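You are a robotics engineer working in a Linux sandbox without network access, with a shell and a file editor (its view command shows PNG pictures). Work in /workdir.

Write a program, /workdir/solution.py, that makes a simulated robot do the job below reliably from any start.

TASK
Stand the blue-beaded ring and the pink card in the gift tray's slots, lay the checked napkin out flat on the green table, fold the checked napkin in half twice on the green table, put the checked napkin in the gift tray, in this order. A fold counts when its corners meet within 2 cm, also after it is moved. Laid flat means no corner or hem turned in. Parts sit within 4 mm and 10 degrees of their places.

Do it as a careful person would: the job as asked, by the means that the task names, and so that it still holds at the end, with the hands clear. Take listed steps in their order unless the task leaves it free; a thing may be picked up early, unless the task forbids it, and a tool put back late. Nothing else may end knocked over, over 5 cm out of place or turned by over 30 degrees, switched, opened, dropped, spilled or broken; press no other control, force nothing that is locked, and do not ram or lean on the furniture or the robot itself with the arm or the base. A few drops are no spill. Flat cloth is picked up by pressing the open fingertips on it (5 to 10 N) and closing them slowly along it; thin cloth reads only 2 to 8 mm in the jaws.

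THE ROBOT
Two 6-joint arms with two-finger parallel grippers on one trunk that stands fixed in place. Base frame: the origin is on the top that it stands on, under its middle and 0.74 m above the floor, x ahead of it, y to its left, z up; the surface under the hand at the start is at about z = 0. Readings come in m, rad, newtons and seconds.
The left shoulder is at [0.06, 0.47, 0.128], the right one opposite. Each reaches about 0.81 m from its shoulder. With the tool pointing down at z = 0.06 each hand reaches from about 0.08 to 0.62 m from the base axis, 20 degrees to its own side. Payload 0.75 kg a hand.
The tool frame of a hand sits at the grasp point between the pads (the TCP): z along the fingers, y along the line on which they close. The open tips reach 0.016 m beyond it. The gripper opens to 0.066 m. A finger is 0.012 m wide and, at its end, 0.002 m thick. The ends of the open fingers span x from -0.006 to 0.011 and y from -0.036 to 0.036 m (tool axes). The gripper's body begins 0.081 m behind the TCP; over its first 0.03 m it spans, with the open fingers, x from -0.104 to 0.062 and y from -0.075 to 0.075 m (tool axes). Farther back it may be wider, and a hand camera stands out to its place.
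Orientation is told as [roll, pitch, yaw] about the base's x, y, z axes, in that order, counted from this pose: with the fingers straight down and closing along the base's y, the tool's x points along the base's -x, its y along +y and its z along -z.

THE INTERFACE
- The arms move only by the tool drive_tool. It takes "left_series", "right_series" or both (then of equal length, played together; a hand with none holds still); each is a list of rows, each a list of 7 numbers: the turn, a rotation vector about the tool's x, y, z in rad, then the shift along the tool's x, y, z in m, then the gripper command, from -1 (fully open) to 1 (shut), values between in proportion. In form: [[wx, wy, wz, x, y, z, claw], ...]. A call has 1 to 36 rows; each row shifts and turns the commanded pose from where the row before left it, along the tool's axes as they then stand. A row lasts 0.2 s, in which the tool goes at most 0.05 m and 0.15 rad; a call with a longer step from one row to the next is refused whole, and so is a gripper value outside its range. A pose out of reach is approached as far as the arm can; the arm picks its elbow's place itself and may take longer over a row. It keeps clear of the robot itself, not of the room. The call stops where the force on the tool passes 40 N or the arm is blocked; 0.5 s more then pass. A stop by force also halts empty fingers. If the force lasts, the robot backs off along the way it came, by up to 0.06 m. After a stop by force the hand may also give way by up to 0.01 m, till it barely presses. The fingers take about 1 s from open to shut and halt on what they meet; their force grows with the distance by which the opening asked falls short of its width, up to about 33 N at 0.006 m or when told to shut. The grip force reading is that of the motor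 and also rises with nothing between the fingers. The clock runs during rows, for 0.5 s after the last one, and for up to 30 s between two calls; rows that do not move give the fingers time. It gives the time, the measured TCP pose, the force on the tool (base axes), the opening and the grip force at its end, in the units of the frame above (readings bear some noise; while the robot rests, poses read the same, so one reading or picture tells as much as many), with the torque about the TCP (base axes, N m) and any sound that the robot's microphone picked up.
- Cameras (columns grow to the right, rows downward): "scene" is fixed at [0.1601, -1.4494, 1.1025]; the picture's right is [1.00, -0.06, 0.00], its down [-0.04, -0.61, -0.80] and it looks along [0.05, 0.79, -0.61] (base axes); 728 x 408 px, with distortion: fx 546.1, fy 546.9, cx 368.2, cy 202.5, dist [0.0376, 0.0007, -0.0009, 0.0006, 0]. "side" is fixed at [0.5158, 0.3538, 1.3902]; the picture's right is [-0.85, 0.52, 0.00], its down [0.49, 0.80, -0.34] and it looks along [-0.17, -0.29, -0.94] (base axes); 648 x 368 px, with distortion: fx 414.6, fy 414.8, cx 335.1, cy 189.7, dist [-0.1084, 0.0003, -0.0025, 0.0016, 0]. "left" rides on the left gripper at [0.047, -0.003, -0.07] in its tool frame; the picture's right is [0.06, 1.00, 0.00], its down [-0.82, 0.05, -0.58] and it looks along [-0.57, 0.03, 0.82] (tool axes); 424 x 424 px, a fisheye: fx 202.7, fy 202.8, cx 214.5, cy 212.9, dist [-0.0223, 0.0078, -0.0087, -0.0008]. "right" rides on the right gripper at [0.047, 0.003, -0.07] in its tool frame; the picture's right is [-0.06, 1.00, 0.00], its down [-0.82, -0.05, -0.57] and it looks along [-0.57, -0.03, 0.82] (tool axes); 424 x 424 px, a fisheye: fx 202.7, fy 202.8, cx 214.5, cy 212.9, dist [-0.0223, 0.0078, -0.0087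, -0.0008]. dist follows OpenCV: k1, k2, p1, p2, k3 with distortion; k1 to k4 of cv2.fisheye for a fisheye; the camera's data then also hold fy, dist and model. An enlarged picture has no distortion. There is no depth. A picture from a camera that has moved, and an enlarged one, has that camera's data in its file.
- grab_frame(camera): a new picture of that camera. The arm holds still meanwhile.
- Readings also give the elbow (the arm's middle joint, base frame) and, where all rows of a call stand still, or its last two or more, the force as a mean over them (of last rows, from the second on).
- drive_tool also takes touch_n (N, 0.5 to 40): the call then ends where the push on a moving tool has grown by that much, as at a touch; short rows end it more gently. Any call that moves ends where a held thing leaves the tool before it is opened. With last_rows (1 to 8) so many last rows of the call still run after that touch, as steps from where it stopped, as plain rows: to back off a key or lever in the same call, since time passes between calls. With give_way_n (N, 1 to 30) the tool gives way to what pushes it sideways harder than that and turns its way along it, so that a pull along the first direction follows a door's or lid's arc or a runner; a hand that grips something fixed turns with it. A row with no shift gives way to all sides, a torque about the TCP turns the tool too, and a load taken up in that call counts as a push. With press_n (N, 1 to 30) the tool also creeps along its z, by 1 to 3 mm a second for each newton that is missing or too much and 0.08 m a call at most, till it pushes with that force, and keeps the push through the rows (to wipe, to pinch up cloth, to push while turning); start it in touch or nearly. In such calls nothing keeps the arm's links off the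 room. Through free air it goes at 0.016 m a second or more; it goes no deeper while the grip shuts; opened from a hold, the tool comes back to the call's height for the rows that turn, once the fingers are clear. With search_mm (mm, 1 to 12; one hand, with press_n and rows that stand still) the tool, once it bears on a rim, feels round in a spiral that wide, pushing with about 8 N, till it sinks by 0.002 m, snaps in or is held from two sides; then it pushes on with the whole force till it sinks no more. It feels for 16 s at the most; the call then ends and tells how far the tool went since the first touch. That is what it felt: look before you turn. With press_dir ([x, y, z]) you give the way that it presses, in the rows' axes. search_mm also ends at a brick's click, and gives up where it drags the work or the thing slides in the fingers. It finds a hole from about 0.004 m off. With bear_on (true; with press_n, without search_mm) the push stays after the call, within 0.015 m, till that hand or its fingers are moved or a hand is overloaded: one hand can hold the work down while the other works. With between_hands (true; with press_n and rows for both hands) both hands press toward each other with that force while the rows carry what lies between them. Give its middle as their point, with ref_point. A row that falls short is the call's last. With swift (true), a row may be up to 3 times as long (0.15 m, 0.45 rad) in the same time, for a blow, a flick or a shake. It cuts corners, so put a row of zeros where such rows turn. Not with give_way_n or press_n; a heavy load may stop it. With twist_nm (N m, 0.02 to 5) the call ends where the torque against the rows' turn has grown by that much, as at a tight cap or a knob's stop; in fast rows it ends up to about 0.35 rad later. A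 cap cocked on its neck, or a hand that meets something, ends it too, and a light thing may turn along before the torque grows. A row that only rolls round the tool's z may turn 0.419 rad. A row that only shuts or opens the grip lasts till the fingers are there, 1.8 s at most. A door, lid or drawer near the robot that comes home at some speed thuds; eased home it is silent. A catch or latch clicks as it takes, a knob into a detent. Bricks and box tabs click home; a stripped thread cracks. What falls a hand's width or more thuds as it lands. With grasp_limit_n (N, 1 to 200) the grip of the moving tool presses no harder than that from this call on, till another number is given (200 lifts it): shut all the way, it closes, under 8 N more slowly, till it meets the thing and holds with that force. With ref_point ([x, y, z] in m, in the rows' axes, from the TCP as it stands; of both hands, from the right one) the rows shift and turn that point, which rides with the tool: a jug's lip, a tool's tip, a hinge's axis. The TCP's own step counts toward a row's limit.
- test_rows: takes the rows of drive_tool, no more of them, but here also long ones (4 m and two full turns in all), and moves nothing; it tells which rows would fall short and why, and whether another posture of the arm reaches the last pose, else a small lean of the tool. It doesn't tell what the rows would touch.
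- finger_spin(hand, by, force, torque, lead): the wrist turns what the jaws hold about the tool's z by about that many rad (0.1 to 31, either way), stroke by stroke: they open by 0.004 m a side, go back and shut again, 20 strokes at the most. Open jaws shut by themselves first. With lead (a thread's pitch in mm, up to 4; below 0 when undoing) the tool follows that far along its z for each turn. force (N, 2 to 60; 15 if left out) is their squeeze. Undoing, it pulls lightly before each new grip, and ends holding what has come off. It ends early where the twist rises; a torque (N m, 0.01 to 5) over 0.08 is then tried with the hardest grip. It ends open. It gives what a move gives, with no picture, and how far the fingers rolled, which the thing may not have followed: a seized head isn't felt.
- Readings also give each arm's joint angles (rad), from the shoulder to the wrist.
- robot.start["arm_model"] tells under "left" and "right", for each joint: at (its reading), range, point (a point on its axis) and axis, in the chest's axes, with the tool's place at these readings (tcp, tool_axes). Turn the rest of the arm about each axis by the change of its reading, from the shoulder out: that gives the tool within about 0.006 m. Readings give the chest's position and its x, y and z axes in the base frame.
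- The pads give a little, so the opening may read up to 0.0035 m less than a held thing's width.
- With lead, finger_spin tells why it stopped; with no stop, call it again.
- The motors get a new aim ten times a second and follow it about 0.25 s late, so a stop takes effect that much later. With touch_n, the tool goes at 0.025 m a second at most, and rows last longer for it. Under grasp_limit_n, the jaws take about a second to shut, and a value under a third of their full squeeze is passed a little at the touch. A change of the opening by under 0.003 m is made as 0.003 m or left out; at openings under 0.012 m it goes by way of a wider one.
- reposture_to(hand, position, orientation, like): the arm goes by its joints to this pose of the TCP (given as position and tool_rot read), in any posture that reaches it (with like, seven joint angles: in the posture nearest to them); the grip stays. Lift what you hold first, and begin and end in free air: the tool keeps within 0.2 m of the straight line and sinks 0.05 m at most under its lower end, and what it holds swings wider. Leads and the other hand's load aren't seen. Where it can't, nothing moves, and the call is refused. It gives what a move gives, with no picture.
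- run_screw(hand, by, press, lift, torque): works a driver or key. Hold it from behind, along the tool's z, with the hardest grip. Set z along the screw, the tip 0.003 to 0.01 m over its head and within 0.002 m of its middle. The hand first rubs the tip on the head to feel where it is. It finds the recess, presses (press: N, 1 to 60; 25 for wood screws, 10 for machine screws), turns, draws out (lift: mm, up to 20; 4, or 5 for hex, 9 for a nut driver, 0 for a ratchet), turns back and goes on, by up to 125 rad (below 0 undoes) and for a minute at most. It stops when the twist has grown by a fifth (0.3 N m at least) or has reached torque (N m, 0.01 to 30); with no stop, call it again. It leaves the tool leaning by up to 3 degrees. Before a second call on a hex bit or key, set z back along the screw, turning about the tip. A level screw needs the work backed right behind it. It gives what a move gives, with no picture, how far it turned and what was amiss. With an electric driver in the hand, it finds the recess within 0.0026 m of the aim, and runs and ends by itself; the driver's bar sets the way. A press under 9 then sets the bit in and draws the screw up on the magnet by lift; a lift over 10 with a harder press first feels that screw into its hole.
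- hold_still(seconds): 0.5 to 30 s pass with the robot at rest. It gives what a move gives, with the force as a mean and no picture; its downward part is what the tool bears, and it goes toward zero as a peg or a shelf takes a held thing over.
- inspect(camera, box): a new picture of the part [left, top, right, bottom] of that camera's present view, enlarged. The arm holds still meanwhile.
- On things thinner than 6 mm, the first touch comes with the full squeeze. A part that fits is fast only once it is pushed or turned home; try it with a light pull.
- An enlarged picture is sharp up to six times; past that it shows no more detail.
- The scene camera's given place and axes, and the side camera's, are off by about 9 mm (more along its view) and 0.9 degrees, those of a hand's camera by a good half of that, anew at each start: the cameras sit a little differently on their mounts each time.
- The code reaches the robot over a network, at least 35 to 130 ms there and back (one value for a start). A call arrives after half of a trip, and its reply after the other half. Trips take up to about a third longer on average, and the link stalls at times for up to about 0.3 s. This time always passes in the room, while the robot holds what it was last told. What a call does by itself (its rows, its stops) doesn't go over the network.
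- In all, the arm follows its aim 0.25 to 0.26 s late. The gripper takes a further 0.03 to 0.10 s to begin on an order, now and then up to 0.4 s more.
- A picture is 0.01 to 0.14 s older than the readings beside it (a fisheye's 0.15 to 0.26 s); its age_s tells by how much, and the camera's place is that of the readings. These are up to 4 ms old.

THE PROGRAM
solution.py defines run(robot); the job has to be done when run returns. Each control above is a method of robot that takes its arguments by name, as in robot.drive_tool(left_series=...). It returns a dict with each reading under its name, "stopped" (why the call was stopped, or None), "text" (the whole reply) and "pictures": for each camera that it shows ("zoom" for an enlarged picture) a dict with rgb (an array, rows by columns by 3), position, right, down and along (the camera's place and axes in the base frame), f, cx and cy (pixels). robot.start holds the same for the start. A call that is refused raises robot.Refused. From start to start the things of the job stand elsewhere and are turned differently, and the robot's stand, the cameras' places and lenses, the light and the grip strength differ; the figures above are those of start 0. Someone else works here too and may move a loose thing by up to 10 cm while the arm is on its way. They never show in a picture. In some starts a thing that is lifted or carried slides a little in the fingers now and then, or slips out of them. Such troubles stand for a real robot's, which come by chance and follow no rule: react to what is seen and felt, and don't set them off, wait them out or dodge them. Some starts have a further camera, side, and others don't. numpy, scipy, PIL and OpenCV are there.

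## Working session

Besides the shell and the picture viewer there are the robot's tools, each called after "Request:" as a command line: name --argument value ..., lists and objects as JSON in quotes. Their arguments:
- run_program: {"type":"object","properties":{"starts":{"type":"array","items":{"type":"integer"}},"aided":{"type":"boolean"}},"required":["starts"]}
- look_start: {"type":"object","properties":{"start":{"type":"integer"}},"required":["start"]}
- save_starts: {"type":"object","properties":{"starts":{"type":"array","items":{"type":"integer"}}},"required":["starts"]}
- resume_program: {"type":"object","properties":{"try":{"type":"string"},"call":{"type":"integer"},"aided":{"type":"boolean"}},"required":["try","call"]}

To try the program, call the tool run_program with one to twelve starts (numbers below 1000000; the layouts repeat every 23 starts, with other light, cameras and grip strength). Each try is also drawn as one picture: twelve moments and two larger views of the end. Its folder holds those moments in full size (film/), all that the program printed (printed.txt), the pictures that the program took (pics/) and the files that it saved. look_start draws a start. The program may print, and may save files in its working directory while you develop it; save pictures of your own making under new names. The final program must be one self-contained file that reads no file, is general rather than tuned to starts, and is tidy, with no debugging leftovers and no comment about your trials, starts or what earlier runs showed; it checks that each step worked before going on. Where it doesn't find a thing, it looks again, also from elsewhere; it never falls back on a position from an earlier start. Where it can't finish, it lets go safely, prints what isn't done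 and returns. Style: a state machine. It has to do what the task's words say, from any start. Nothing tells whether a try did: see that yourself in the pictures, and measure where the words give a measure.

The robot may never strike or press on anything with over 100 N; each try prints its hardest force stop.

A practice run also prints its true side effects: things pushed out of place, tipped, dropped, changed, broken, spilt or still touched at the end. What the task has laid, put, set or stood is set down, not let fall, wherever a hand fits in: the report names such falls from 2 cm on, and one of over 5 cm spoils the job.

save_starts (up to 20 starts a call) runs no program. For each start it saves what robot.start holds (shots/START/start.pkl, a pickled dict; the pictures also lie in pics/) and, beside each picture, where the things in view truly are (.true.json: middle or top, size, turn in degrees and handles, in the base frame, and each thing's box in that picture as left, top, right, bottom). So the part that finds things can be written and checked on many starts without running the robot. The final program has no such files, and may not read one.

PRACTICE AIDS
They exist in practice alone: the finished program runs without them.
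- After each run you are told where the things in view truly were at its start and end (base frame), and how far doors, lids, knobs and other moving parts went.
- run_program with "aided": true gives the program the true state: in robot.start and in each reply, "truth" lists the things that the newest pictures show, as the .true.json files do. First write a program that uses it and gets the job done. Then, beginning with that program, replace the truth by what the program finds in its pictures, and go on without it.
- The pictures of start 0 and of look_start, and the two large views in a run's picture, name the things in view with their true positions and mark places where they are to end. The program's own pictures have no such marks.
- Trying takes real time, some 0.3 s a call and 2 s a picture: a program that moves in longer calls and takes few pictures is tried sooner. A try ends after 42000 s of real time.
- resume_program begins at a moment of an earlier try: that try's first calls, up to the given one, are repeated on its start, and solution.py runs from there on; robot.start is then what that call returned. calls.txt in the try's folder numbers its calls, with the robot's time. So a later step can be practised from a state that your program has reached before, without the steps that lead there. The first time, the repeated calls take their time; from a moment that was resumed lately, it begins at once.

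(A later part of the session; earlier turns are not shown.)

```bash
cd /workdir && sed -n 232,345p src/g_cloth.py
```

```text
        return withdraw(body, list(grips))
    raise NoWay("the hands can't slide the napkin there")


def lower_cloth(body, arms):
    """Bring hands that hold the cloth down to the table: straight down, or else toward the bench."""
    for other in set(body.arms) - set(arms):
        body.travel({other: other.parked})
    offset = at_height(BENCH - np.mean([arm.pose.p for arm in arms], axis=0), 0)
    for share in (0.0, 0.5, 1.0):
        try:
            return body.move({arm: arm.upright(at_height(arm.pose.p + share * offset, 0.015), yaw_of(arm.pose.R), 0.3)
                              for arm in arms}, step=0.025, free=False, skip=["bed"])
        except NoWay:
            continue


def carried(ways, least=0.0, spacing=0.08):
    """Upright poses along equally long lists of points and yaws, one list for each arm."""
    paths = {arm: [] for arm in ways}
    for k in range(len(next(iter(ways.values()))) - 1):
        count = int(max(norm(way[k + 1][0] - way[k][0]) for way in ways.values()) / spacing) + 1
        for arm, way in ways.items():
            (a, u), (b, v) = way[k:k + 2]
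            paths[arm] += [arm.upright(a + (b - a) * t, u + (v - u) * t, least) for t in np.arange(1, count + 1) / count]
    return paths


def staleness(point, used):
    """How near a point is to places where pinches led nowhere."""
    return sum(np.exp(-(norm((point - other)[:2]) / 0.035) ** 2) for other in used)


def trail_lines(body, arm):
    """Where the far corner of a trailed napkin may come to lie, and the way it is trailed; best first."""
    x, y, angle = np.array(list(itertools.product(np.arange(0.2, 0.56, 0.03), np.arange(-0.12, 0.13, 0.03),
                                                  np.arange(0, 2 * np.pi, 0.15)))).T
    tails, alongs = np.c_[x, y, 0 * x], np.c_[np.cos(angle), np.sin(angle), 0 * x]
    covered = (tails[:, None] + np.array([0, 0.13, 0.13, 0.28, 0.28, 0.45])[:, None] * alongs[:, None]
               + np.array([0, 0.11, -0.11, 0.07, -0.07, 0])[:, None] * np.cross(Z, alongs)[:, None])
    cost = (20 * np.maximum(0.035 - body.room.distance(covered).min(1), 0)
            + 8 * np.maximum(norm((covered[:, -1] - arm.shoulder)[:, :2]) - 0.58, 0)
            + 8 * np.maximum(norm((tails - arm.shoulder)[:, :2]) - 0.55, 0)
            + 8 * np.maximum(0.15 - covered[..., 0].min(1), 0) + 4 * norm(tails + 0.08 * alongs - [0.31, 0, 0]))
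    return [(tails[i], alongs[i]) for i in np.argsort(cost)[:3]]


def plan_trail(body, top, used, closed):
    """A pinch, and a path that lifts the napkin by it and trails it out across the table.

    A folded napkin falls open only if it is taken at its closed side."""
    lines = {arm: trail_lines(body, arm) for arm in body.arms}
    for corner in sorted(top.corners(), key=lambda corner: 0.15 * staleness(corner.p - 0.04 * corner.outward, used)
                         - norm(corner.p - top.middle) - 0.1 * corner.true - 2 * corner.p @ closed):
        grips = (Grip(corner.p - bite * corner.outward, bearing(corner.outward) + turn)
                 for bite in np.arange(0.03, 0.09, 0.004) for turn in (np.pi / 2, 0))
        grip = next(filter(top.has_room, grips), None)
        for arm in sorted(body.arms, key=lambda arm: norm(corner.p - arm.shoulder) - 0.2 * arm.side) if grip else ():
            for choice, (tail, along) in itertools.product(pinch_choices(body, arm, grip)[:6], lines[arm]):
                yaw = yaw_of(choice.pose.R)
                last = yaw + wrap(bearing(along) - bearing(corner.outward))
                over = at_height((grip.p + top.middle) / 2, 0.2)
                way = [(at_height(grip.p, 0.03), yaw), (over, yaw), (at_height(top.middle, 0.47), (3 * yaw + last) / 4),
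                       (at_height(tail - 0.03 * along, 0.49), last), (at_height(tail + 0.03 * along, 0.4), last),
                       (at_height(tail + 0.4 * along, 0.03), last), (at_height(tail + 0.43 * along, TOUCH + 0.003), last)]
                path = carried({arm: way})
                try:
                    body.plan(path, {arm: choice.q}, 0.08, skip=["arms", "bed"])
                    return {arm: choice.pose}, path
                except NoWay:
                    continue
    raise Trouble("no corner of the napkin is within reach")


def last_of(plans):
    return {arm: plan[-1] for arm, plan in plans.items()}


class Lay:
    """Lifts the napkin by two points and lays it down behind the hands, which come down by a run toward the point edge.

    So much cloth as hang is below them, and is dragged from its first touch on. A neat lay has a landing, and ends
    with the fingertips level."""

    def __init__(self, body, choices, middle, turn, edge, hang, run, landing, ways=None):
        self.body, self.edge, self.ahead, self.landing = body, edge, unit(run), landing
        self.poses = {arm: choice.pose for arm, choice in choices.items()}
        self.ways, self.turn = ways, turn
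        check_nip(body, choices, DEEP_BITE, self.ways)
        left, right = (self.poses[arm].p for arm in body.arms)
        self.span, angle, start = norm(left - right), bearing(left - right), (left + right) / 2
        self.yaws = {arm: yaw_of(pose.R) - angle for arm, pose in self.poses.items()}
        self.square, high = angle + turn, 1.25 * hang + 0.025
        aloft = at_height(edge - 0.5 * run, high)
        self.up = [(start + 0.02 * Z, angle), (at_height((start + middle) / 2, 0.5 * hang), angle),
                   (at_height((middle + aloft) / 2, high - 0.05), angle + turn / 2), (aloft, self.square)]
        self.down = self.up[-1:] + [(at_height(edge - share * run, z), self.square) for share, z in (
            (0.88, high), (0.96, high - 0.01), (0.99, high - 0.025), (1.0, hang + 0.035), (0.985, hang + 0.029),
            (0.95, hang + 0.023), (0.89, hang + 0.013), (0.65, 0.9 * hang), (0.42, 0.68 * hang), (0.2, 0.025 + 0.27 * hang))]
        plans = body.plan(self.abreast(self.up, self.span), {arm: choice.q for arm, choice in choices.items()}, 0.033)
        self.descent(self.span, last_of(plans))

    def abreast(self, stops, span):
        """Paths of both hands, a span apart, through a list of their middle and the bearing from right to left."""
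        return carried({arm: [(middle + arm.side * span / 2 * heading(angle), self.yaws[arm] + angle)
                              for middle, angle in stops] for arm in self.body.arms}, np.interp(span, (0.16, 0.28), (0.55, 0.0)))

    def descent(self, span, starts):
        """Joint angles that lay the cloth down, and leave room for a stroke ahead."""
        body = self.body
        if not self.landing:
            return body.plan(self.abreast(self.down + [(self.edge + 0.018 * Z, self.square)], span), starts, 0.028)
        ends = {arm: level_choices(body, arm, self.edge + (TOUCH + 0.001) * Z + arm.side * span / 2 * heading(self.square),
                                   [self.yaws[arm] + self.square], [0.0]) for arm in body.arms}
```

```bash
cd /workdir && cat src/h_parts.py
```

```text
from g_cloth import *

# ---------------------------------------------------------------------------- handling the rigid things

FOOT = 0.078                    # length of the ring's and the card's lower edge
SLOT_LIP, SLOT_FLOOR = 0.025, 0.013

# A hand's pose in a thing's frame, with the opening beforehand and the width that is held.
Grasp = namedtuple("Grasp", "awkward pose opening width")
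# A thing's place in the room, its shape, its height with all on it, its edges, how it may lie, and its grasps.
Item = namedtuple("Item", "place shape top edges spread grasps")
# A thing in a hand: its name, its frame in the hand's, balls round it, and the grasp.
Cargo = namedtuple("Cargo", "name held balls grasp")


def grasps_across(height, depths, opening, width, offsets=(0.0,), askews=(0.0,)):
    """Grasps that close across a thing's length at a height, with the fingertips so much deeper; handiest first."""
    grasps = []
    for lean, depth, offset, askew, turn in itertools.product(np.arange(-12, 13) * 0.075, depths, offsets, askews, (0, np.pi)):
        R = attitude(turn + askew, lean)
        if offset * R[0, 2] < 0.015:
            awkward = 4 * lean ** 2 + 0.5 * lean + 4 * abs(askew) + 40 * abs(offset) + 80 * (depths[0] - depth)
            grasps.append(Grasp(awkward, Pose(offset * X + height * Z + depth * R[:, 2], R), opening, width))
    return sorted(grasps, key=lambda grasp: grasp.awkward)


def grasps_of_posts():
    """Grasps of the two large beads of either post, from aslant, that pass under the medallion."""
    grasps = []
    for rank, (outward, lean) in enumerate(np.radians([(45, 50), (40, 46), (40, 56), (55, 53)])):
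        for side, face, turn in itertools.product((1, -1), (1, -1), (0, np.pi)):
            toward = -face * (np.pi / 2 + side * outward)
            R = attitude(toward + turn, lean, toward)
            grasps.append(Grasp(0.3 * rank + 0.1 * turn, Pose([side * 0.035, 0, 0.042] + 0.005 * R[:, 2], R), 0.028, 0.018))
    return sorted(grasps, key=lambda grasp: grasp.awkward)


def fallen_ring_edges(picture, camera):
    return bead_edges(picture, camera) + ring_edges(picture, camera)[:int(camera[2] > RING.top + 0.02)]


STAND_GRASPS = grasps_across(0.017, [0.008], 0.044, 0.031, offsets=(0.0, 0.03, -0.03))
ITEMS = {"ring": Item("ring", RING, RING.top, ring_edges, STANDING,
                      grasps_across(0.0625, [0.026, 0.012], OPEN, 0.058, askews=(0, 0.25, -0.25, 0.45, -0.45))),
         "fallen ring": Item("ring", RING._replace(size=(0.088, 0.08)), 0.06, fallen_ring_edges, LOOSE, grasps_of_posts()),
         "cornered ring": Item("ring", RING, RING.top, ring_edges, STANDING, grasps_of_posts()),
         "card": Item("stand", STAND, CARD_TOP, wood_edges(STAND), STANDING,
                      grasps_across(0.05, [0.018, 0.006], 0.02, 0.001, offsets=(0.0, 0.025, -0.025))),
         "full stand": Item("stand", STAND, CARD_TOP, wood_edges(STAND), STANDING, STAND_GRASPS),
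         "stand": Item("stand", STAND, STAND.top, wood_edges(STAND), STANDING, STAND_GRASPS),
         "block": Item("block", BLOCK, BLOCK.top, wood_edges(BLOCK), STANDING,
                       grasps_across(0.018, [0.008], 0.052, 0.037, offsets=(0.0, 0.03, -0.03)))}


def look_at(body, arm, target, toward, distance=0.17):
    """A list with a picture of the table round a point, the fingers leaning about toward a bearing; or an empty one."""
    poses, costs = [], []
    for lean, way, turn in itertools.product((0.1, 0.4, 0.7), np.arange(0, 6, np.pi / 4), (0, 1.2, -1.2)):
        R = attitude(bearing(target - arm.shoulder) + turn, lean, way)
        poses.append(Pose(at_height(target, 0.04) - R @ [arm.mount.p[0], 0, distance], R))
        costs.append(3 * norm(lean * heading(way) - 0.35 * heading(toward)))
    for choice in body.ranked(arm, poses, costs)[:4]:
        try:
            body.travel(body.alone(arm, choice.q), widths=None if arm.cargo else {arm: OPEN})
            return [body.look(arm)]
        except NoWay:
            continue
    return []


def find_tray(body, tray):
    """The tray's x, y and yaw, from looks at where it was and round there."""
    pictures = []
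    for shift, toward in ((0 * X, 0.0), (0 * X, 2.5), (0.08 * Y, -1.5), (-0.08 * Y, 1.0), (0.08 * X, 0.5)):
        pictures += look_at(body, body.right, at_height(tray, 0) + shift, toward, 0.24)
        for guess in (tray, guess_tray(pictures)) if len(pictures) > 1 else ():
            seen, agreeing = (None, 0) if guess is None else fit_tray(pictures, guess)
            LOG('tray', seen, agreeing)
            if agreeing > 0.4:
                return seen
    raise Unseen("the tray is nowhere to be seen")


def spot(room, name, pictures, centre, side):
    """A thing's frame in a square round a point, as these pictures show it; or None."""
    if name == "fallen ring":
        return spot_fallen_ring(pictures, room)
    search, item = Search(pictures, room, centre, side), ITEMS[name]
    if name == "ring":
        box = search.ring()
    elif name in ("card", "full stand"):
        box = search.stand()
    else:
        box = search.empty(item.shape, [box for key, box in room.boxes.items() if key in {"stand", "block"} - {item.place}])
    return box and frame_of(box)


def has_fallen(frame):
    return frame.R[2, 2] < 0.9


def note_place(room, name, frame):
    item = ITEMS["fallen ring" if name.endswith("ring") and has_fallen(frame) else name.replace("fallen ", "")]
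    middle = frame.p + frame.R[:, 2] * item.shape.top / 2
    room.frames[item.place] = frame
    room.boxes[item.place] = Box(at_height(middle, 0), bearing(frame.R[:, 0]), item.shape.size, item.top + max(frame.p[2], 0))


def nearest_arm(body, point):
    return min(body.arms, key=lambda arm: norm(point - arm.shoulder))


def confirm(body, name, frame):
    """A thing's frame as a look from close by shows it, or None if it isn't about there."""
    arm = nearest_arm(body, frame.p)
    if not look_at(body, arm, frame.p, bearing(frame.p - arm.shoulder), 0.14):
        return frame
    seen = measure(body, arm, name, frame, (0.01, 0.01, 0.008, 0.05, 0.08, 0.1) if name.endswith("ring") else None)
    if seen is None or has_fallen(seen) or box_distance(body.room.boxes["slots"], at_height(seen.p, 0)) < 0:
        return seen
    return level(seen, 0.0)


def find(body, name, near):
    """Find a thing by looking round a point in widening circles."""
    room, pictures = body.room, []
    places = [near + radius * heading(angle) for radius, angles in ((0, (0, 0)), (0.12, (0, 2, 4)), (0.3, range(6)))
              for angle in angles]
    for k, place in enumerate(place for place in places if room.on_table(place) > 0.03):
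        arm = nearest_arm(body, place)
        pictures += look_at(body, arm, place, bearing(place - arm.shoulder) + 1.5 * (-1) ** k)
        for kind in [name] + ["fallen ring"] * (name == "ring") if len(pictures) > 1 else ():
            frame = spot(room, kind, pictures, near, 0.4 if k < 4 else 0.8)
            frame = frame and confirm(body, kind, frame)
            if frame and name != "ring" and ITEMS[name].place in room.frames:
                frame = max(both_ways(frame), key=lambda way: way.R[:, 0] @ room.frames[ITEMS[name].place].R[:, 0])
            if frame:
                return note_place(room, name, frame)
    raise Unseen(f"the {name} is nowhere to be seen")


def level(frame, z):
    return Pose(at_height(frame.p, z), rot(bearing(frame.R[:, 0]) * Z))


def both_ways(frame, lift=0.0):
    return [compose(frame, Pose(lift * Z, rot(turn * Z))) for turn in (0, np.pi)]


def best_fit(picture, frame, edges, spread, slides=False):
    """Like refine; for a thing that may have slid in the fingers, also from where it may have slid to."""
    best = refine(picture, frame, edges, spread)
    for x, z in itertools.product((0, 0.012, -0.012), (-0.006, -0.02)) if slides else ():
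        if best[1] < 0.7:
            best = max(best, refine(picture, shifted(frame, frame.R @ [x, 0, z]), edges, spread), key=lambda fit: fit[1])
    return best


def measure(body, arm, name, frame, spread=None):
    """A thing's frame as a close look shows it, or None if it isn't about there."""
    item = ITEMS[name]
    picture = body.zoom(arm, frame.p + frame.R[:, 2] * (item.top - 0.02 if name == "fallen ring" else item.shape.top - 0.01), 0.065)
    seen, agreeing = best_fit(picture, frame, item.edges, spread or item.spread, slides=arm.cargo is not None)
    LOG('fit', picture, name, seen, agreeing, frame)
    return seen if agreeing > (0.27 if name == "full stand" else 0.42) else None


def cargo_of(name, grasp, frame_in_hand):
    """A thing in the hand. The card is given by its stand's frame, and lies flat between the pads."""
    held = frame_in_hand
    if name == "card":
        up, across = unit(held.R[:, 2] * [1, 0, 1]), np.sign(held.R[1, 1]) * Y
        held = Pose(held.p * [1, 0, 1] + CARD_FOOT * up, np.array([np.cross(across, up), across, up]).T)
    ring = name.endswith("ring")
    length, radius, foot = (0.092, 0.011, 0) if ring else (FOOT + 0.004, 0.008, 0) if name == "card" else (0.108, 0.018, -0.004)
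    top = RING.top if ring else ITEMS[name].top
    balls = np.array([[x, 0, z, radius] for x in np.linspace(radius - length / 2, length / 2 - radius, 5)
                      for z in np.linspace(foot + radius, max(top - radius, foot + radius), 4)] + [[0, 0, 0.062, 0.03]] * ring)
    return Cargo(name, held, np.c_[held.p + balls[:, :3] @ held.R.T, balls[:, 3]], grasp)


def clear_of(name, frame, pose):
    """How far a hand has to draw back from a grasp till its fingertips are above the thing."""
    return (ITEMS[name].top + max(frame.p[2], 0) + 0.002 - pose.p[2]) / -pose.R[2, 2]


def plan_carry(body, arm, start, goals, gap=0.0, skip=()):
    """Joint angles that carry the cargo from a posture to one of these frames, as low as the way allows.

    Frames near the first one are preferred, and the hand has to be able to draw back from there."""
    name, origin = arm.cargo.name, arm.pose_at(start)
    loose = [*skip, "napkin", "bed", "slots", ITEMS[name].place]
    ends = body.ranked(arm, [compose(goal, inverse(arm.cargo.held)) for goal in goals],
                       [100 * norm(goal.p - goals[0].p) for goal in goals], ["napkin", ITEMS[name].place])
    ends = [end for _, end, _ in ends[:20]
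            if body.ranked(arm, [backed(end, clear_of(name, compose(end, arm.cargo.held), end) + 0.015)], skip=loose)]
    skip = [*skip] if name == "card" else [*skip, ITEMS[name].place]
    for rise, aside, end in itertools.product((0.016, 0.04, 0.065, 0.1), (0, 0.06, -0.06, 0.13, -0.13), ends[:5]):
        z = max(origin.p[2] + rise, end.p[2])
        first, last = Pose(at_height(origin.p, z), origin.R), Pose(at_height(end.p, z), end.R)
        middle = shifted(blend(first, last, 0.5), aside * np.cross(Z, unit(last.p - first.p)))
        try:
            up = body.plan({arm: [first]}, {arm: start}, 0.008, loose)[arm]
            if body.clearance({arm: up[-1]}, skip=skip) < gap:
                continue
            over = body.plan({arm: [middle, last]}, {arm: up[-1]}, 0.025, skip)[arm]
            if min(body.clearance({arm: q}, skip=skip) for q in over) > gap:
                return up + over + body.plan({arm: [end]}, {arm: over[-1]}, 0.008, loose)[arm]
        except NoWay:
            continue
    raise NoWay(f"no free way to carry the {name}")


def choose_grasp(body, arm, name, goals):
    """The handiest grasp by which a hand can take a thing, and carry it to one of its goals if it has any; or None."""
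    item, frame = ITEMS[name], body.room.frames[ITEMS[name].place]
    skip, choices = [item.place, "napkin", "bed"], []
    with arm.supposing(OPEN):
        for grasp in item.grasps:
            pose, arm.width = compose(frame, grasp.pose), grasp.opening
            if sum(choice.cost < grasp.awkward for choice in choices) > 3 or pose.R[2, 2] > -0.55:
                continue
            here = [body.ranked(arm, [backed(pose, by)], skip=skip) for by in (0, clear_of(name, frame, pose) + 0.025)]
            there = all(here) and body.ranked(arm, [compose(goal, grasp.pose) for goal in goals or [frame]],
                                              [100 * norm(goal.p - goals[0].p) for goal in goals] or None, skip)
            if there:
                choices.append(Choice(grasp.awkward + here[0][0].cost + there[0].cost, grasp, here[0][0].q))
        for _, grasp, q in sorted(choices, key=lambda choice: choice.cost)[:5]:
            arm.width, arm.cargo = grasp.width, cargo_of(name, grasp, inverse(grasp.pose))
            try:
                if not goals or plan_carry(body, arm, q, goals, 0.005, ["arms"]):
                    return grasp
            except NoWay:
                continue
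    return None


def take(body, arm, name, grasp):
    """Close in on a thing, measuring it on the way, and grasp it."""
    item, room = ITEMS[name], body.room
    frame, skip = room.frames[item.place], [item.place, "napkin", "bed"]
    clear = clear_of(name, frame, compose(frame, grasp.pose))
    above = arm.solve(backed(compose(frame, grasp.pose), clear + 0.025))
    body.travel(body.alone(arm, above), widths={arm: grasp.opening})
    for stops, step in (([clear + 0.012, clear], 0.006), ([0.0], 0.008)):
        frame = measure(body, arm, name, frame)
        if frame is None:
            raise Trouble(f"the {name} is not where it was")
        note_place(room, name, frame)
        body.follow({arm: [backed(compose(frame, grasp.pose), by) for by in stops]}, step=step, rest=1, skip=skip)
    LOG('at', arm, compose(inverse(compose(frame, grasp.pose)), arm.pose))
    body.grip({arm: max(grasp.width - 0.016, 0.0)})
    LOG('gripped', arm)
    frame = -0.009 < arm.gap - grasp.width < 0.002 and measure(body, arm, name, frame, LOOSE if item.place == "ring" else None)
    if not frame:
        body.grip({arm: grasp.opening})
        body.move({arm: backed(arm.aim, clear + 0.025)}, step=0.015, skip=skip)
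        raise Trouble(f"the grasp of the {name} missed")
    note_place(room, "stand" if name == "card" else name, frame)
    room.homes.setdefault(item.place, level(frame, 0.0))
    arm.cargo = cargo_of(name, grasp._replace(width=arm.gap), compose(inverse(arm.pose), frame))


def check_cargo(body, arm):
    """Measure anew how the cargo sits in the hand."""
    name, held, _, grasp = arm.cargo
    seen = measure(body, arm, name, compose(arm.pose, held), LOOSE)
    if seen is None:
        raise Trouble(f"the {name} is not in the hand as it was grasped")
    arm.cargo = cargo_of(name, grasp, compose(inverse(arm.pose), seen))


def carry(body, arm, goals):
    plan = plan_carry(body, arm, arm.goal, goals)
    if arm.cargo.name != "card":
        body.room.boxes.pop(ITEMS[arm.cargo.name].place, None)
    body.run({arm: plan}, rest=1)


def let_go(body, arm):
    """Open the jaws, draw back and note where the cargo stands; returns its frame.

    The ring tips over easily, so the open jaws are first centred over its foot."""
    name, held, _, grasp = arm.cargo
    frame, skip = compose(arm.pose, held), [ITEMS[name].place, "napkin", "bed", "slots"]
    arm.cargo = None
    if name != "card":
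        note_place(body.room, name, frame)
    body.grip({arm: grasp.opening}, pace=0.004)
    arm.push = np.zeros(3)
    seen = name == "ring" and measure(body, arm, name, frame, LOOSE)
    if seen:
        frame, across = seen, arm.pose.R[:, 1]
        off = (seen.p + RIM[0, 2] * Z - arm.pose.p) @ across
        LOG('centre', off)
        body.settle({arm: shifted(arm.pose, off * across)}, 0.0012, 2, skip)
    body.move({arm: backed(arm.aim, clear_of(name.replace("fallen ", ""), frame, arm.aim) + 0.025)},
              step=0.008, rest=1, skip=skip)
    return frame


def put_down(body, arm):
    """Stand the cargo on the table right below, or a little farther out if the arm can't fold up so far."""
    name, held = arm.cargo.name, arm.cargo.held
    frame = compose(arm.aim, held)
    outward = unit(at_height(frame.p - arm.shoulder, 0))
    for by in (0.0, 0.006, 0.012, -0.008, 0.02):
        try:
            body.follow({arm: [compose(level(shifted(frame, by * outward), z), inverse(held)) for z in (0.008, 0.002)]},
                        step=0.004, free=False, skip=["napkin"])
        except NoWay:
            continue
        body.bear_down([arm], 3)
        LOG('down', arm, compose(arm.pose, held))
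        return note_place(body.room, name, level(let_go(body, arm), 0.0))
    raise NoWay(f"the {name} can't be set down there")


def bring(body, arm, name, goals):
    """Move a thing to one of its goals; tells whether this hand can."""
    if arm.cargo is None:
        grasp = choose_grasp(body, arm, name, goals)
        if grasp is None:
            return False
        take(body, arm, name, grasp)
    carry(body, arm, goals)
    check_cargo(body, arm)
    put_down(body, arm)
    return True


def nudge_path(body, arm, frame, push, inward):
    """Poses of the shut fingers, in the stand's frame, that push its end on one side of the middle; or None."""
    along, skip, starts, costs = np.sign(push) * X, ["stand", "napkin"], [], []
    for off, yaw, lean, aside in itertools.product((0.005, 0.0), (np.pi / 2, -np.pi / 2), (0.45, 0.6, 0.75), (0.7, 1.0, 1.6)):
        R = attitude(yaw, lean, bearing(along + aside * inward))
        leading = 0.005 * np.sign(R[:, 0] @ along) * R[:, 0]
        starts.append(compose(frame, Pose(0.012 * Z - (STAND.size[0] / 2 + 0.016) * along + off * inward - leading, R)))
        costs.append(-1000 * off)
    for _, start, q in body.ranked(arm, starts, costs, skip):
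        last = shifted(start, push * frame.R[:, 0])
        path = [backed(start, 0.09), start, shifted(last, 0.012 * frame.R @ along), last, backed(last, 0.09)]
        try:
            rows = body.plan({arm: path}, {arm: q}, 0.02, skip + ["arms"])[arm]
        except NoWay:
            continue
        if all(arm.margin(row) > 0.04 and body.room.clearance(arm.balls(row), skip=skip) > 0.003 for row in rows):
            return [compose(inverse(frame), pose) for pose in path]
    return None


def plan_nudge(body, arm):
    """The lengthwise push, veering from the arm's base, after which the stand is surest to be within a grasp."""
    room, frame, options = body.room, body.room.frames["stand"], []
    inward = np.sign((arm.shoulder - frame.p) @ frame.R[:, 1]) * Y
    for push in (0.05, -0.05, 0.07, -0.07, 0.09, -0.09, 0.03, -0.03):
        outcomes = [compose(frame, Pose(0.9 * push * X - 0.01 * veer * abs(push) * inward, rot(-veer * push * inward[1] * Z)))
                    for veer in (0.0, 2.0, 4.0)]
        with arm.supposing(0.0):
            path, graspable = nudge_path(body, arm, frame, push, inward), 0
        for outcome in outcomes if path else ():
            note_place(room, "full stand", outcome)
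            corners = rectangle(outcome.p, bearing(outcome.R[:, 0]), STAND.size, 0.0)
            if room.distance(corners, ["stand", "napkin"]).min() > 0.005:
                graspable += choose_grasp(body, arm, "full stand", []) is not None
        options.append((graspable - 5 * abs(push), push, path))
        if graspable == 3:
            break
    note_place(room, "full stand", frame)
    merit, push, path = max(options, key=lambda option: option[0])
    if merit < 0:
        raise Trouble("the card is out of reach")
    return push, path


def nudge_stand(body, arm):
    """Push the stand out from beside an arm's base."""
    room = body.room
    note_place(room, "full stand", confirm(body, "full stand", room.frames["stand"]) or room.frames["stand"])
    push, path = plan_nudge(body, arm)
    body.travel(body.alone(arm, arm.solve(compose(room.frames["stand"], path[0]))), widths={arm: 0.0})
    frame = measure(body, arm, "full stand", room.frames["stand"])
    if frame is None:
        raise Trouble("the stand is not where it was")
    frame = level(frame, 0.0)
    room.homes.setdefault("stand", frame)
    body.follow({arm: [compose(frame, pose) for pose in path]}, step=0.008, free=False, skip=["stand", "napkin"])
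    note_place(room, "full stand", shifted(frame, push * frame.R[:, 0]))
    find(body, "full stand", room.frames["stand"].p)


def places_near(frame):
    """Frames just above the table, at this one and then a little off it."""
    return [shifted(frame, 0.012 * Z)] + [
        Pose(frame.p + radius * heading(angle) + 0.012 * Z, rot(turn * Z) @ frame.R)
        for radius, turn in ((0.012, 0), (0.024, 0), (0.028, 0.25), (0.028, -0.25), (0.034, 0), (0.038, 0.25), (0.038, -0.25))
        for angle in np.arange(8) * np.pi / 4]


def hand_over_places(room, name):
    """Frames just above free table between the hands."""
    places = [np.array([x, y, 0.0]) for x in (0.26, 0.21, 0.31, 0.36) for y in (-0.01, -0.06)]
    place = max(places, key=lambda p: min(room.distance(p, [ITEMS[name].place]), 0.12) - 0.1 * norm(p - places[0]))
    return [Pose(place + 0.012 * Z, rot(yaw * Z)) for yaw in np.arange(0, 6.2, np.pi / 4)]


def places_aside(room, frame):
    """Frames just above free table, near a block's and clear of the work with the napkin."""
    points = grid((0.3, 0.3), (0.6, 0.5), 0.0)[::10, ::10].reshape(-1, 3)
    goals = []
    for turn in (0, np.pi / 4, -np.pi / 4, np.pi / 2):
        yaw = bearing(frame.R[:, 0]) + turn
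        corners = points[:, None] + rectangle((0, 0), yaw, BLOCK.size, 0.0)
        corners = np.concatenate([corners, (corners + np.roll(corners, 1, 1)) / 2], 1)
        room_left = np.minimum(box_distance(WORK, corners) + 0.015, room.distance(corners, ["block"])).min(1)
        cost = norm(points - frame.p) + 10 * np.maximum(0.035 - room_left, 0) + 0.03 * abs(turn)
        goals += [(cost[i], Pose(points[i] + 0.012 * Z, rot(yaw * Z))) for i in np.argsort(cost)[:3]]
    return [goal for _, goal in sorted(goals, key=lambda goal: goal[0])]


# ---------------------------------------------------------------------------- the tray's slots


def insert(body, arm, slot):
    """Sweep one end of the cargo down into the slot and against the slot's end, right it and lower it.

    Tells whether it came to rest on the slot's floor; if not, it is lifted out again."""
    held = max(both_ways(arm.cargo.held), key=lambda way: (arm.pose.R @ way.R[:, 0]) @ slot.R[:, 0])

    def pose(along, z, tilt):
        corner = Pose(np.array([FOOT / 2 + along, 0, z]), rot(tilt * Y))
        return compose(compose(compose(slot, corner), Pose(-FOOT / 2 * X, np.eye(3))), inverse(held))

    def state(tag):  # dev
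        LOG('slot', arm, tag, compose(inverse(slot), compose(compose(arm.pose, held), Pose(FOOT / 2 * X, np.eye(3)))))

    skip, tilt, dip = ["slots", "bed", ITEMS[arm.cargo.name].place], 0.12, SLOT_LIP - 0.005
    body.follow({arm: [pose(-0.03, 0.042, tilt), pose(-0.026, 0.034, tilt)]}, step=0.005, rest=1, skip=skip)
    body.settle({arm: pose(-0.023, 0.033, tilt)}, tries=2, skip=skip)
    state('hover')  # dev
    body.follow({arm: [pose(-0.007, SLOT_LIP - 0.002, tilt), pose(0.0025, dip, tilt)]}, step=0.002, free=False, skip=skip)
    state('slid')  # dev
    body.follow({arm: [pose(0.0025, dip, t) for t in np.linspace(tilt, 0, 7)[1:]] + [pose(0.0025, dip - 0.003, 0.0)]},
                step=0.002, free=False, skip=skip)
    body.move({arm: pose(0.0, SLOT_FLOOR + 0.001, 0.0)}, step=0.002, free=False, skip=skip)
    body.bear_down([arm], 2)
    state('home')  # dev
    if compose(arm.pose, held).p[2] < (SLOT_FLOOR + SLOT_LIP) / 2:
        return True
    arm.push = np.zeros(3)
    body.move({arm: pose(0.0, 0.046, 0.0)}, step=0.005, rest=1, skip=skip)
    return False


def measure_slot(body, arm, name, slot):
    """The slot's frame as the hand that holds its part sees it."""
    beside = at_height(slot.p - compose(arm.pose, arm.cargo.held).p, 0)
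    picture = body.zoom(arm, slot.p + 0.03 * Z + beside, 0.05)
    seen, agreeing = refine(picture, slot, slot_edges(name), (0.005, 0.005, 0.001, 1e-4, 1e-4, 0.02), arm.load)
    LOG('fit', picture, 'slot', seen, agreeing, slot)
    if agreeing < 0.25:
        raise Trouble(f"the {name}'s slot is not where it was")
    return Pose(at_height(seen.p, 0), seen.R) if agreeing > 0.45 else slot


def sound_card(body, arm, slot):
    """Stand the card beside its slot for a moment. That rights it in the fingers, and tells how low it hangs in them."""
    _, held, _, grasp = arm.cargo
    top, skip = SLOTTED["card"].top, ["slots", "bed", "stand"]
    offset = at_height(slot.p + 0.009 * slot.R[:, 1], top + 0.001) - compose(arm.aim, held).p
    body.settle({arm: shifted(arm.aim, at_height(offset, 0))}, tries=2, skip=skip)
    body.move({arm: shifted(arm.aim, offset[2] * Z)}, step=0.003, free=False, skip=skip)
    body.bear_down([arm], 8)
    lower = compose(arm.pose, held).p[2] - top
    LOG('slot', arm, 'sounded', Pose(lower * Z, np.eye(3)))
    arm.cargo = cargo_of("card", grasp, shifted(held, -(lower + CARD_FOOT) * held.R[:, 2]))
    arm.push = np.zeros(3)
    body.move({arm: shifted(arm.aim, (0.012 + max(lower, 0)) * Z)}, step=0.006, skip=skip)


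def slot_in(body, arm, name, slot):
    """Stand a part in its slot. Returns the slot's frame as seen, or None if this hand can't take the part."""
    if arm.cargo is None:
        grasp = choose_grasp(body, arm, name, both_ways(slot, 0.046))
        if grasp is None:
            return None
        take(body, arm, name, grasp)
    aside = -0.03 * np.sign(arm.cargo.held.R[0, 0]) * X if name == "ring" else 0.006 * Z
    carry(body, arm, [compose(frame, Pose(aside, np.eye(3))) for frame in both_ways(slot, 0.046)])
    if name == "ring":
        check_cargo(body, arm)
    slot = measure_slot(body, arm, name, slot)
    if name == "card":
        sound_card(body, arm, slot)
    if not insert(body, arm, slot):
        raise Trouble(f"the {name} did not go home in its slot")
    let_go(body, arm)
    if name == "card":
        body.room.boxes["card"] = Box(slot.p, bearing(slot.R[:, 0]), (FOOT, 0.01), SLOT_FLOOR + CARD_SIZE[1])
    return slot


def is_seated(frame, slot):
    middle = compose(inverse(slot), compose(frame, Pose(0.034 * Z, np.eye(3))))
    off = np.abs(middle.p - (SLOT_FLOOR + 0.034) * Z)
    return (off < [0.007, 0.006, 0.0055]).all() and min(abs(middle.R[0, 0]), middle.R[2, 2]) > 0.99


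def card_in_slot(body, arm, slot):
    """The card's frame as seen from over the napkin's bed, or None if it isn't about in its slot."""
    across = np.cross(slot.R[:, 0], Z)
    choices = body.ranked(arm, [Pose(slot.p - 0.07 * across + 0.11 * Z, attitude(bearing(across), lean)) for lean in (0, 0.2, 0.4)])
    body.travel(body.alone(arm, choices[0].q), widths={arm: OPEN})
    picture = body.zoom(arm, slot.p + 0.05 * Z, 0.07)
    seen, agreeing = refine(picture, shifted(slot, SLOT_FLOOR * Z), card_edges, (0.005, 0.002, 0.005, 0.05, 0.08, 0.03))
    LOG('fit', picture, 'card', seen, agreeing, shifted(slot, SLOT_FLOOR * Z))
    return seen if agreeing > 0.45 else None


def retake_card(body, arm, seen):
    """Grasp the card that stands askew in its slot."""
    grasp, skip = ITEMS["card"].grasps[0], ["card", "slots"]
    middle = compose(seen, Pose(0.032 * Z, np.eye(3))).p
    choices = body.ranked(arm, [Pose(middle, attitude(bearing(way.R[:, 0]))) for way in both_ways(seen)], skip=skip)
    if not choices:
        raise NoWay("the card is out of reach")
    body.travel(body.alone(arm, arm.solve(backed(choices[0].pose, 0.06))), widths={arm: grasp.opening})
    body.move({arm: choices[0].pose}, step=0.008, rest=1, skip=skip)
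    body.grip({arm: 0.0})
    del body.room.boxes["card"]
    arm.cargo = cargo_of("card", grasp, compose(inverse(arm.pose), shifted(seen, -CARD_FOOT * seen.R[:, 2])))
```

```bash
cd /workdir && cat src/e_body.py; cat dev/page.py
```

```text
from d_calib import *

# ---------------------------------------------------------------------------- motion

ROW_SHIFT, ROW_TURN, ROWS = 0.038, 0.125, 36    # longest row that is planned, and rows in a call
CEILING = 0.075                                 # hands that travel keep above this
ARM_BASE = np.array([0.1, 0.08])                # radius and height of the room that an arm's base takes
MAST_FOOT = np.array([0.052, 0.1])              # and the foot of the robot's mast
NEAR_MISS = re.compile(r"\(row (\d+):[^)]*short by 0\.0(0[0-3]\d*)? m and 0\.0([0-6]\d*)? rad")     # a row that is passed over

Box = namedtuple("Box", "centre yaw size top")
Choice = namedtuple("Choice", "cost pose q")


def box_distance(box, points):
    local = (points - at_height(box.centre, 0)) @ rot(box.yaw * Z)
    return outside(np.abs(local) - [box.size[0] / 2, box.size[1] / 2, box.top])


class Room:
    """What the arms have to keep clear of. Walls may rise from the table's far and left edges."""

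    def __init__(self, shoulders):
        self.shoulders = shoulders
        self.table = np.array([0.0, 0.72, 0.57, 0.07, 0.6])
        self.frames, self.homes = {}, {}    # of the loose things: where they are, and where they were first grasped
        self.boxes = {"mast": Box(-0.02 * X, 0.0, (0.09, 0.045), 1.0)}

    def distance(self, points, skip=()):
        """How far points are from the walls and the things on the table."""
        gaps = [self.table[1 + k] - 0.005 - points @ heading(self.table[0] + k * np.pi / 2) for k in (0, 1)]
        gaps += [drum_distance(shoulder, ARM_BASE, points) for shoulder in self.shoulders]
        gaps += [drum_distance(0.0, MAST_FOOT, points)]
        return np.min(gaps + [box_distance(box, points) for name, box in self.boxes.items() if name not in skip], axis=0)

    def on_table(self, points):
        """How far points are inside the table's edges."""
        return np.min([self.table[1 + k] - points @ heading(self.table[0] + k * np.pi / 2) for k in range(4)], axis=0)

    def gaps(self, balls, skip=()):
        """Least gap of an arm's balls to the room, and to the table, which its fingers may touch."""
        centres, radii = balls
        above = outside(np.stack([-self.on_table(centres), centres[:, 2]], -1))
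        return (self.distance(centres, skip) - radii).min(), (above - radii)[:Arm.SOLID].min()

    def clearance(self, balls, skip=()):
        return min(self.gaps(balls, skip))


def gap_between(balls, others):
    return (norm(balls[0][:, None] - others[0]) - balls[1][:, None] - others[1]).min()


class Body:
    """Moves both arms by poses that the hands truly are to have, and takes pictures."""

    def __init__(self, robot):
        self.robot = robot
        self.left, self.right = self.arms = [Arm(robot.start, name) for name in ("left", "right")]
        self.room = Room([arm.shoulder for arm in self.arms])
        self.greens = {}

    def other(self, arm):
        return self.right if arm is self.left else self.left

    def note(self, reply):
        for arm in self.arms:
            arm.read(reply)
        return reply

    def synchronise(self, arm):
        """Make the arm's commanded pose known, by sending it to where it is."""
        p, R = arm.reading
        turn = Rotation.from_matrix(R @ DOWN).as_euler("xyz")
        arm.take_reading_as_command()
        self.note(self.robot.reposture_to(hand=arm.name, position=(p - R @ TIP).tolist(),
                                          orientation=turn.tolist(), like=np.insert(arm.q, 2, 0.0).tolist()))

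    def gaps(self, postures, skip=()):
        """Gap between the arms at these joint angles, and of each to the room, the table and the ceiling."""
        balls = {arm: arm.balls(postures.get(arm, arm.goal)) for arm in self.arms}
        return np.array([[1.0 if "arms" in skip else gap_between(*balls.values()) - 0.01, *self.room.gaps(balls[arm], skip),
                          (balls[arm][0][:, 2] - balls[arm][1]).min() - CEILING] for arm in postures])

    def clearance(self, postures, skip=()):
        return self.gaps(postures, skip)[:, :3].min()

    def ranked(self, arm, poses, costs=None, skip=()):
        """Those poses that the arm has reach and room for, with their cost and joint angles, easiest first."""
        choices = []
        for pose, cost in zip(poses, np.zeros(len(poses)) if costs is None else costs):
            q = arm.solve(pose)
            room = -1 if q is None else self.room.clearance(arm.balls(q), skip=skip)
            if room > 0.003:
                cost += (np.exp(-room / 0.015) + np.exp(-arm.margin(q) / 0.15) + 0.5 * (1 + pose.R[2, 2])
                         + 0.05 * norm(q - arm.goal) + 0.03 * q[5] ** 2)
                choices.append(Choice(cost, pose, q))
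        return sorted(choices, key=lambda choice: choice.cost)

    def play(self, tracks, free=True, **options):
        """Run tracks, each a list of joint angles and openings; a short one waits at its end."""
        series, marks, length = {arm: [] for arm in tracks}, [], max(len(track) for track in tracks.values())
        for i in range(length):
            steps = {arm: (arm.command, *arm.order(*track[min(i, len(track) - 1)])) for arm, track in tracks.items()}
            parts = max(rows_between(old, new, 0.047, 0.145) for old, new, _ in steps.values())
            marks += [i] * parts
            for arm, (old, new, claw) in steps.items():
                poses = [blend(old, new, k / parts) for k in range(parts + 1)]
                series[arm] += [drive_row(a, b, claw) for a, b in zip(poses, poses[1:])]
        for first in range(0, len(marks), ROWS):
            reply = self.note(self.robot.drive_tool(
                **{arm.name + "_series": rows[first:first + ROWS] for arm, rows in series.items()}, **options))
            if reply["stopped"] or "approached as far as" in reply["text"]:
                for arm in tracks:
                    arm.berth += 0.005 * ("the robot's body" in reply["text"])
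                    self.synchronise(arm)
                near_miss = not reply["stopped"] and NEAR_MISS.search(reply["text"])
                if near_miss:
                    done = marks[first + int(near_miss[1]) - 1] + 1
                    rest = {arm: track[done:] or track[-1:] for arm, track in tracks.items()}
                    return self.play(rest, free, **options) if done < length else None
                for arm in tracks:
                    arm.push = np.zeros(3)
                why = reply["stopped"] or "a row fell short"
                raise Lost(why) if "left the tool" in why else Stopped(why)
        for arm in tracks if free else ():
            arm.learn()

    def plan(self, paths, starts, step=ROW_SHIFT, skip=()):
        """Joint angles, row by row, that take the hands in straight lines through equally long lists of poses."""
        corners = {arm: [arm.pose_at(starts[arm])] + list(path) for arm, path in paths.items()}
        least = min(0.0, self.clearance(starts, skip=skip) - 0.002)
        rows = [starts]
        for k in range(min(map(len, paths.values()))):
            count = max(rows_between(*corner[k:k + 2], step, ROW_TURN) for corner in corners.values())
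            for t in np.arange(1, count + 1) / count:
                poses = {arm: blend(*corner[k:k + 2], t) for arm, corner in corners.items()}
                rows.append({arm: arm.solve(pose, rows[-1][arm]) for arm, pose in poses.items()})
                if any(q is None for q in rows[-1].values()) or self.clearance(rows[-1], skip=skip) < least:
                    raise NoWay(f"no way through {[pose.p.round(2).tolist() for pose in poses.values()]}")
        return {arm: [row[arm] for row in rows[1:]] for arm in paths}

    def run(self, plans, widths=None, rest=0, **options):
        self.play({arm: [(q, (widths or {}).get(arm, arm.width)) for q in plan + plan[-1:] * rest]
                   for arm, plan in plans.items()}, **options)

    def follow(self, paths, step=ROW_SHIFT, skip=(), **options):
        self.run(self.plan(paths, {arm: arm.goal for arm in paths}, step, skip), **options)

    def move(self, poses, **options):
        self.follow({arm: [pose] for arm, pose in poses.items()}, **options)

    def swing(self, stops):
        """Joint angles, row by row, that pass through these postures with each joint at an even pace."""
        rows = []
        for a, b in zip(stops, stops[1:]):
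            ways = [[arm.pose_at(q) for q in np.linspace(a[arm], b[arm], 7)] for arm in a]
            pace = max(max(norm(v.p - u.p) / ROW_SHIFT, norm(rotvec(v.R @ u.R.T)) / ROW_TURN)
                       for way in ways for u, v in zip(way, way[1:]))
            count = max(1, int(np.ceil(6 * pace)))
            rows += [{arm: a[arm] + (b[arm] - a[arm]) * (i + 1) / count for arm in a} for i in range(count)]
        return rows

    def detours(self, starts, ends):
        """Lists of postures to pass through, the simplest first."""
        def raised(postures, by, apart):
            found = {arm: arm.solve(arm.upright(pose.p + by * Z + apart * arm.side * Y, yaw_of(pose.R)), q)
                     for arm, q in postures.items() for pose in [arm.pose_at(q)]}
            return {arm: postures[arm] if q is None else q for arm, q in found.items()}

        yield []
        lifts = [(raised(starts, *way), raised(ends, *way)) for way in ((0.06, 0), (0.06, 0.1), (0.15, 0))]
        for first, last in lifts:
            yield from ([first], [last], [first, last])
            for arm in starts if len(starts) > 1 else ():
                yield [first, {**first, arm: last[arm]}, last]
        aside = {arm: np.r_[arm.parked[:5], (starts[arm][5] + ends[arm][5]) / 2] for arm in starts}
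        for (first, _), (_, last) in itertools.product(lifts[1:], repeat=2):
            for arm in starts:
                yield [first, {**first, arm: aside[arm]}, {**last, arm: aside[arm]}, last]
            yield [first, aside, last]
        rng = np.random.default_rng(0)
        for _ in range(60):
            via = {arm: (first[arm] + last[arm]) / 2 + rng.normal(0, 0.35, 6) * [1, 1, 1, 0.5, 1, 1] for arm in starts}
            if all(arm.margin(q) > 0 for arm, q in via.items()):
                yield from ([via], [first, via, last])

    def travel(self, postures, widths=None, rest=1, skip=()):
        """Take the arms to these joint angles by a way that is well clear of everything."""
        starts = {arm: arm.goal for arm in postures}
        at_start, at_end = (self.gaps(stop, skip) - 0.003 for stop in (starts, postures))
        for vias in self.detours(starts, postures):
            rows = self.swing([starts, *vias, postures])
            if all((self.gaps(row, skip) > np.minimum(at_start + 0.003 * i, at_end + 0.003 * (len(rows) - 1 - i))
                    .clip(None, [0.012, 0.015, 0.02, 0.02])).all() for i, row in enumerate(rows)):
                return self.run({arm: [row[arm] for row in rows] for arm in postures}, widths, rest)
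        raise NoWay("no free way for the arms")

    def alone(self, arm, q):
        """Postures for this arm at q, with the other one out of the way."""
        return {arm: q, self.other(arm): self.other(arm).parked}

    def settle(self, poses, tolerance=0.001, tries=3, skip=()):
        """Move in free air, and correct till the fingertips are within a tolerance."""
        for _ in range(tries):
            poses = {arm: pose for arm, pose in poses.items() if norm(arm.pose.p - pose.p) > tolerance}
            if poses:
                self.move(poses, rest=1, skip=skip)

    def bear_down(self, arms, force):
        """From just above, lower the fingertips till they sink no more, and press with this force."""
        for arm in arms:
            arm.push = -force * Z
        for _ in range(10):
            heights = {arm: arm.pose.p[2] for arm in arms}
            self.play({arm: [(arm.goal, arm.width)] * 2 for arm in arms}, free=False)
            arms = [arm for arm in arms if heights[arm] - arm.pose.p[2] > 0.0008]
            if not arms:
                return
            for arm in arms:
                sunk = shifted(arm.chain(arm.goal)[0], (arm.pose.p[2] - heights[arm]) * Z)
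                arm.goal = arm.invert(sunk, arm.goal)[0]
        raise Trouble("the fingertips found nothing to bear on")

    def grip(self, widths, pace=None, **options):
        """Set the openings; with a pace, by about so much in each row."""
        count = 1 if pace is None else max(1, int(max(abs(w - arm.width) for arm, w in widths.items()) / pace))
        self.play({arm: [(arm.goal + 0.0003 * ((count - 1 - i) % 2), arm.width + (w - arm.width) * (i + 1) / count)
                         for i in range(count)] for arm, w in widths.items()}, free=False, **options)

    def look(self, arm):
        data = self.robot.grab_frame(camera=arm.name)["pictures"][arm.name]
        return Picture(arm, data, self.greens.get(arm))

    def zoom(self, arm, point, radius):
        """An enlarged picture of a ball around a point."""
        view = View(self.robot.start["pictures"][arm.name], arm.camera_at(arm.q))
        half = view.focal[0] * min(np.arctan2(radius, norm(point - view.p)), 0.64)
        box = np.clip(view.project(point) + [[-half], [half]], 0, 2 * view.centre.min())
        data = self.robot.inspect(camera=arm.name, box=[int(v) for v in box.ravel()])["pictures"]["zoom"]
        return Picture(arm, data, self.greens.get(arm))


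# Tips' x, y (toward the arm's own side) and z, the tool's yaw (inward) and lean, and the lean's bearing.
SURVEY = {"left": [(0.38, 0.33, 0.24, 0.3, 0.0, 0.3), (0.33, 0.34, 0.18, -0.9, 0.0, 0.0),
                   (0.36, 0.25, 0.16, 0.9, -0.3, 0.9), (0.30, 0.22, 0.20, 2.3, -0.1, 0.9),
                   (0.24, 0.12, 0.17, 2.6, 0.2, 2.0), (0.33, 0.00, 0.20, 1.5, 0.35, 1.2),
                   (0.42, -0.08, 0.15, 1.3, 0.75, 1.0), (0.27, -0.12, 0.16, 1.0, 0.7, 1.2)],
          "right": [(0.36, 0.16, 0.22, 0.9, 0.3, 0.9), (0.27, 0.14, 0.17, 2.4, 0.0, 0.9),
                    (0.26, 0.36, 0.24, 0.0, -0.2, 0.5), (0.38, 0.30, 0.14, -0.7, 0.0, 0.0),
                    (0.31, 0.32, 0.17, 0.9, -0.35, 0.6), (0.45, 0.36, 0.19, 0.1, -0.1, 0.3),
                    (0.33, 0.42, 0.20, -1.4, 0.2, -0.8), (0.42, 0.42, 0.13, 2.0, 0.3, 1.5)]}


def survey(body, higher):
    """Pictures of the table from a round of postures, raised by so much."""
    pictures = []
    for stop in zip(*(SURVEY[arm.name] for arm in body.arms)):
        postures = {}
        for arm, (x, y, z, yaw, lean, toward) in zip(body.arms, stop):
            postures[arm] = arm.solve(Pose(np.array([x, arm.side * y, z + higher]),
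                                           attitude(-arm.side * yaw, lean, -arm.side * toward)))
        body.travel(postures, widths=dict.fromkeys(body.arms, OPEN))
        pictures += [body.look(arm) for arm in body.arms]
    return pictures
"""dev: second fold from a resumed moment"""
from lays import *
from lab import runno, mm, fake_tops
P4=[(0.045,0.038,1.05),(0.082,0.072,0.6),(0.128,0.118,0.2),(0.18,0.139,-0.15),(0.257,0.113,-0.45),(0.29,0.055,-0.6),(0.304,0.022,-0.7),(0.309,0.014,-0.75)]
def plough(body,start,end,lean,width=0.04):
    right=body.right; way=unit(end-start)
    with right.supposing(width):
        picks=body.ranked(right,[Pose(at_height(start,0.009),rot(-lean*np.cross(Z,way))@attitude(bearing(way)+t)) for t in(0,np.pi)])
        for pick in picks:
            try: body.plan({right:[Pose(at_height(end,0.009),pick.pose.R)]},{right:pick.q},skip=['arms']); break
            except NoWay: continue
        else: raise NoWay('plough')
    body.travel({right:right.solve(hovering(right,pick.pose,0.06),pick.q)},widths={right:width}); press(body,{right:pick.pose},3); z=right.pose.p[2]
    right.push=np.zeros(3); body.settle({right:shifted(pick.pose,(z-0.009+V.get('hover',0.002))*Z)},0.001,2); print('  stroke from',mm(right.pose.p),'touch %.4f'%z)
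    for t in(0.55,1.0):
        body.move({right:Pose(at_height(start+t*(end-start),right.aim.p[2]),pick.pose.R)},step=0.012,free=False); snap(body,'stroke',(start+end)/2)
    withdraw(body,[right])
def snap(body,tag,p):
    if type(body.robot._r).__name__!='Fake': keep(body.robot,tag,body.zoom(body.left,at_height(p,0.01),0.13)); print('  ',body.robot.n,tag,mm(body.right.pose.p),ntr(body.robot)[1])
def page(body,corners):
    right=body.right; postures,entry,arc=plan_turn(body,corners,globals()[V['way']]); mid=(corners[1]+corners[2])/2*0.8+(corners[0]+corners[3])/2*0.2
    arc=[Pose(p.p,rot(-V.get('yaw',0)*k*Z)@p.R) for p,k in zip(arc,(0,0.4,1,1,1,0.7,0.3,0))]
    body.travel(postures,widths={right:OPEN}); way,left=unit(corners[[1,3]]-corners[0])
    body.move({right:entry[0]},step=0.025,rest=1); body.move({right:entry[1]},step=0.008,rest=1,free=False)
    body.follow({right:entry[2:]},step=0.008,rest=1,free=False); work_jaws(body,{right:jaw_toward(right,Z)},0.0)
    body.follow({right:arc[:6]},step=0.015,rest=1,free=False); snap(body,'mid',mid)
    body.follow({right:arc[6:]},step=0.015,rest=1,free=False); snap(body,'landed',mid); print('   hand',mm([(right.pose.p-corners[1])@u for u in(way,left)]))
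    work_jaws(body,{right:jaw_toward(right,Z)},0.02); body.move({right:backed(right.aim,0.06)},step=0.012); snap(body,'free',mid)
    if 'lean' in V: plough(body,corners[1]-0.135*way+0.05*left,corners[2]-0.005*way-0.005*left,V['lean']); snap(body,'done',mid)
    i_job.STATES['inspect_napkin']=State(0,None)
def page_test(path,variants,first):
    def go(robot):
        V.update(variants[runno()-first]); d,job,st=go_on(robot,path); print(V); g_cloth.CLASP_PLACE=V['place']; i_job.fold_second=page; Job.finish=lambda s:None
        if type(robot).__name__=='Fake':
            robot.body=job.body; sys.stdout=sys.__stdout__; fake_tops(job); i_job.half_at_edge=lambda top,m,w: rectangle(m,bearing(w),(0.34,0.17),0.0); i_job.TopView=lambda *a:None
        i_job.overhang=lambda r,c:(None,OVERHANG); job.visits['second_fold']=19; job.run('second_fold')
    return guarded(go)
```

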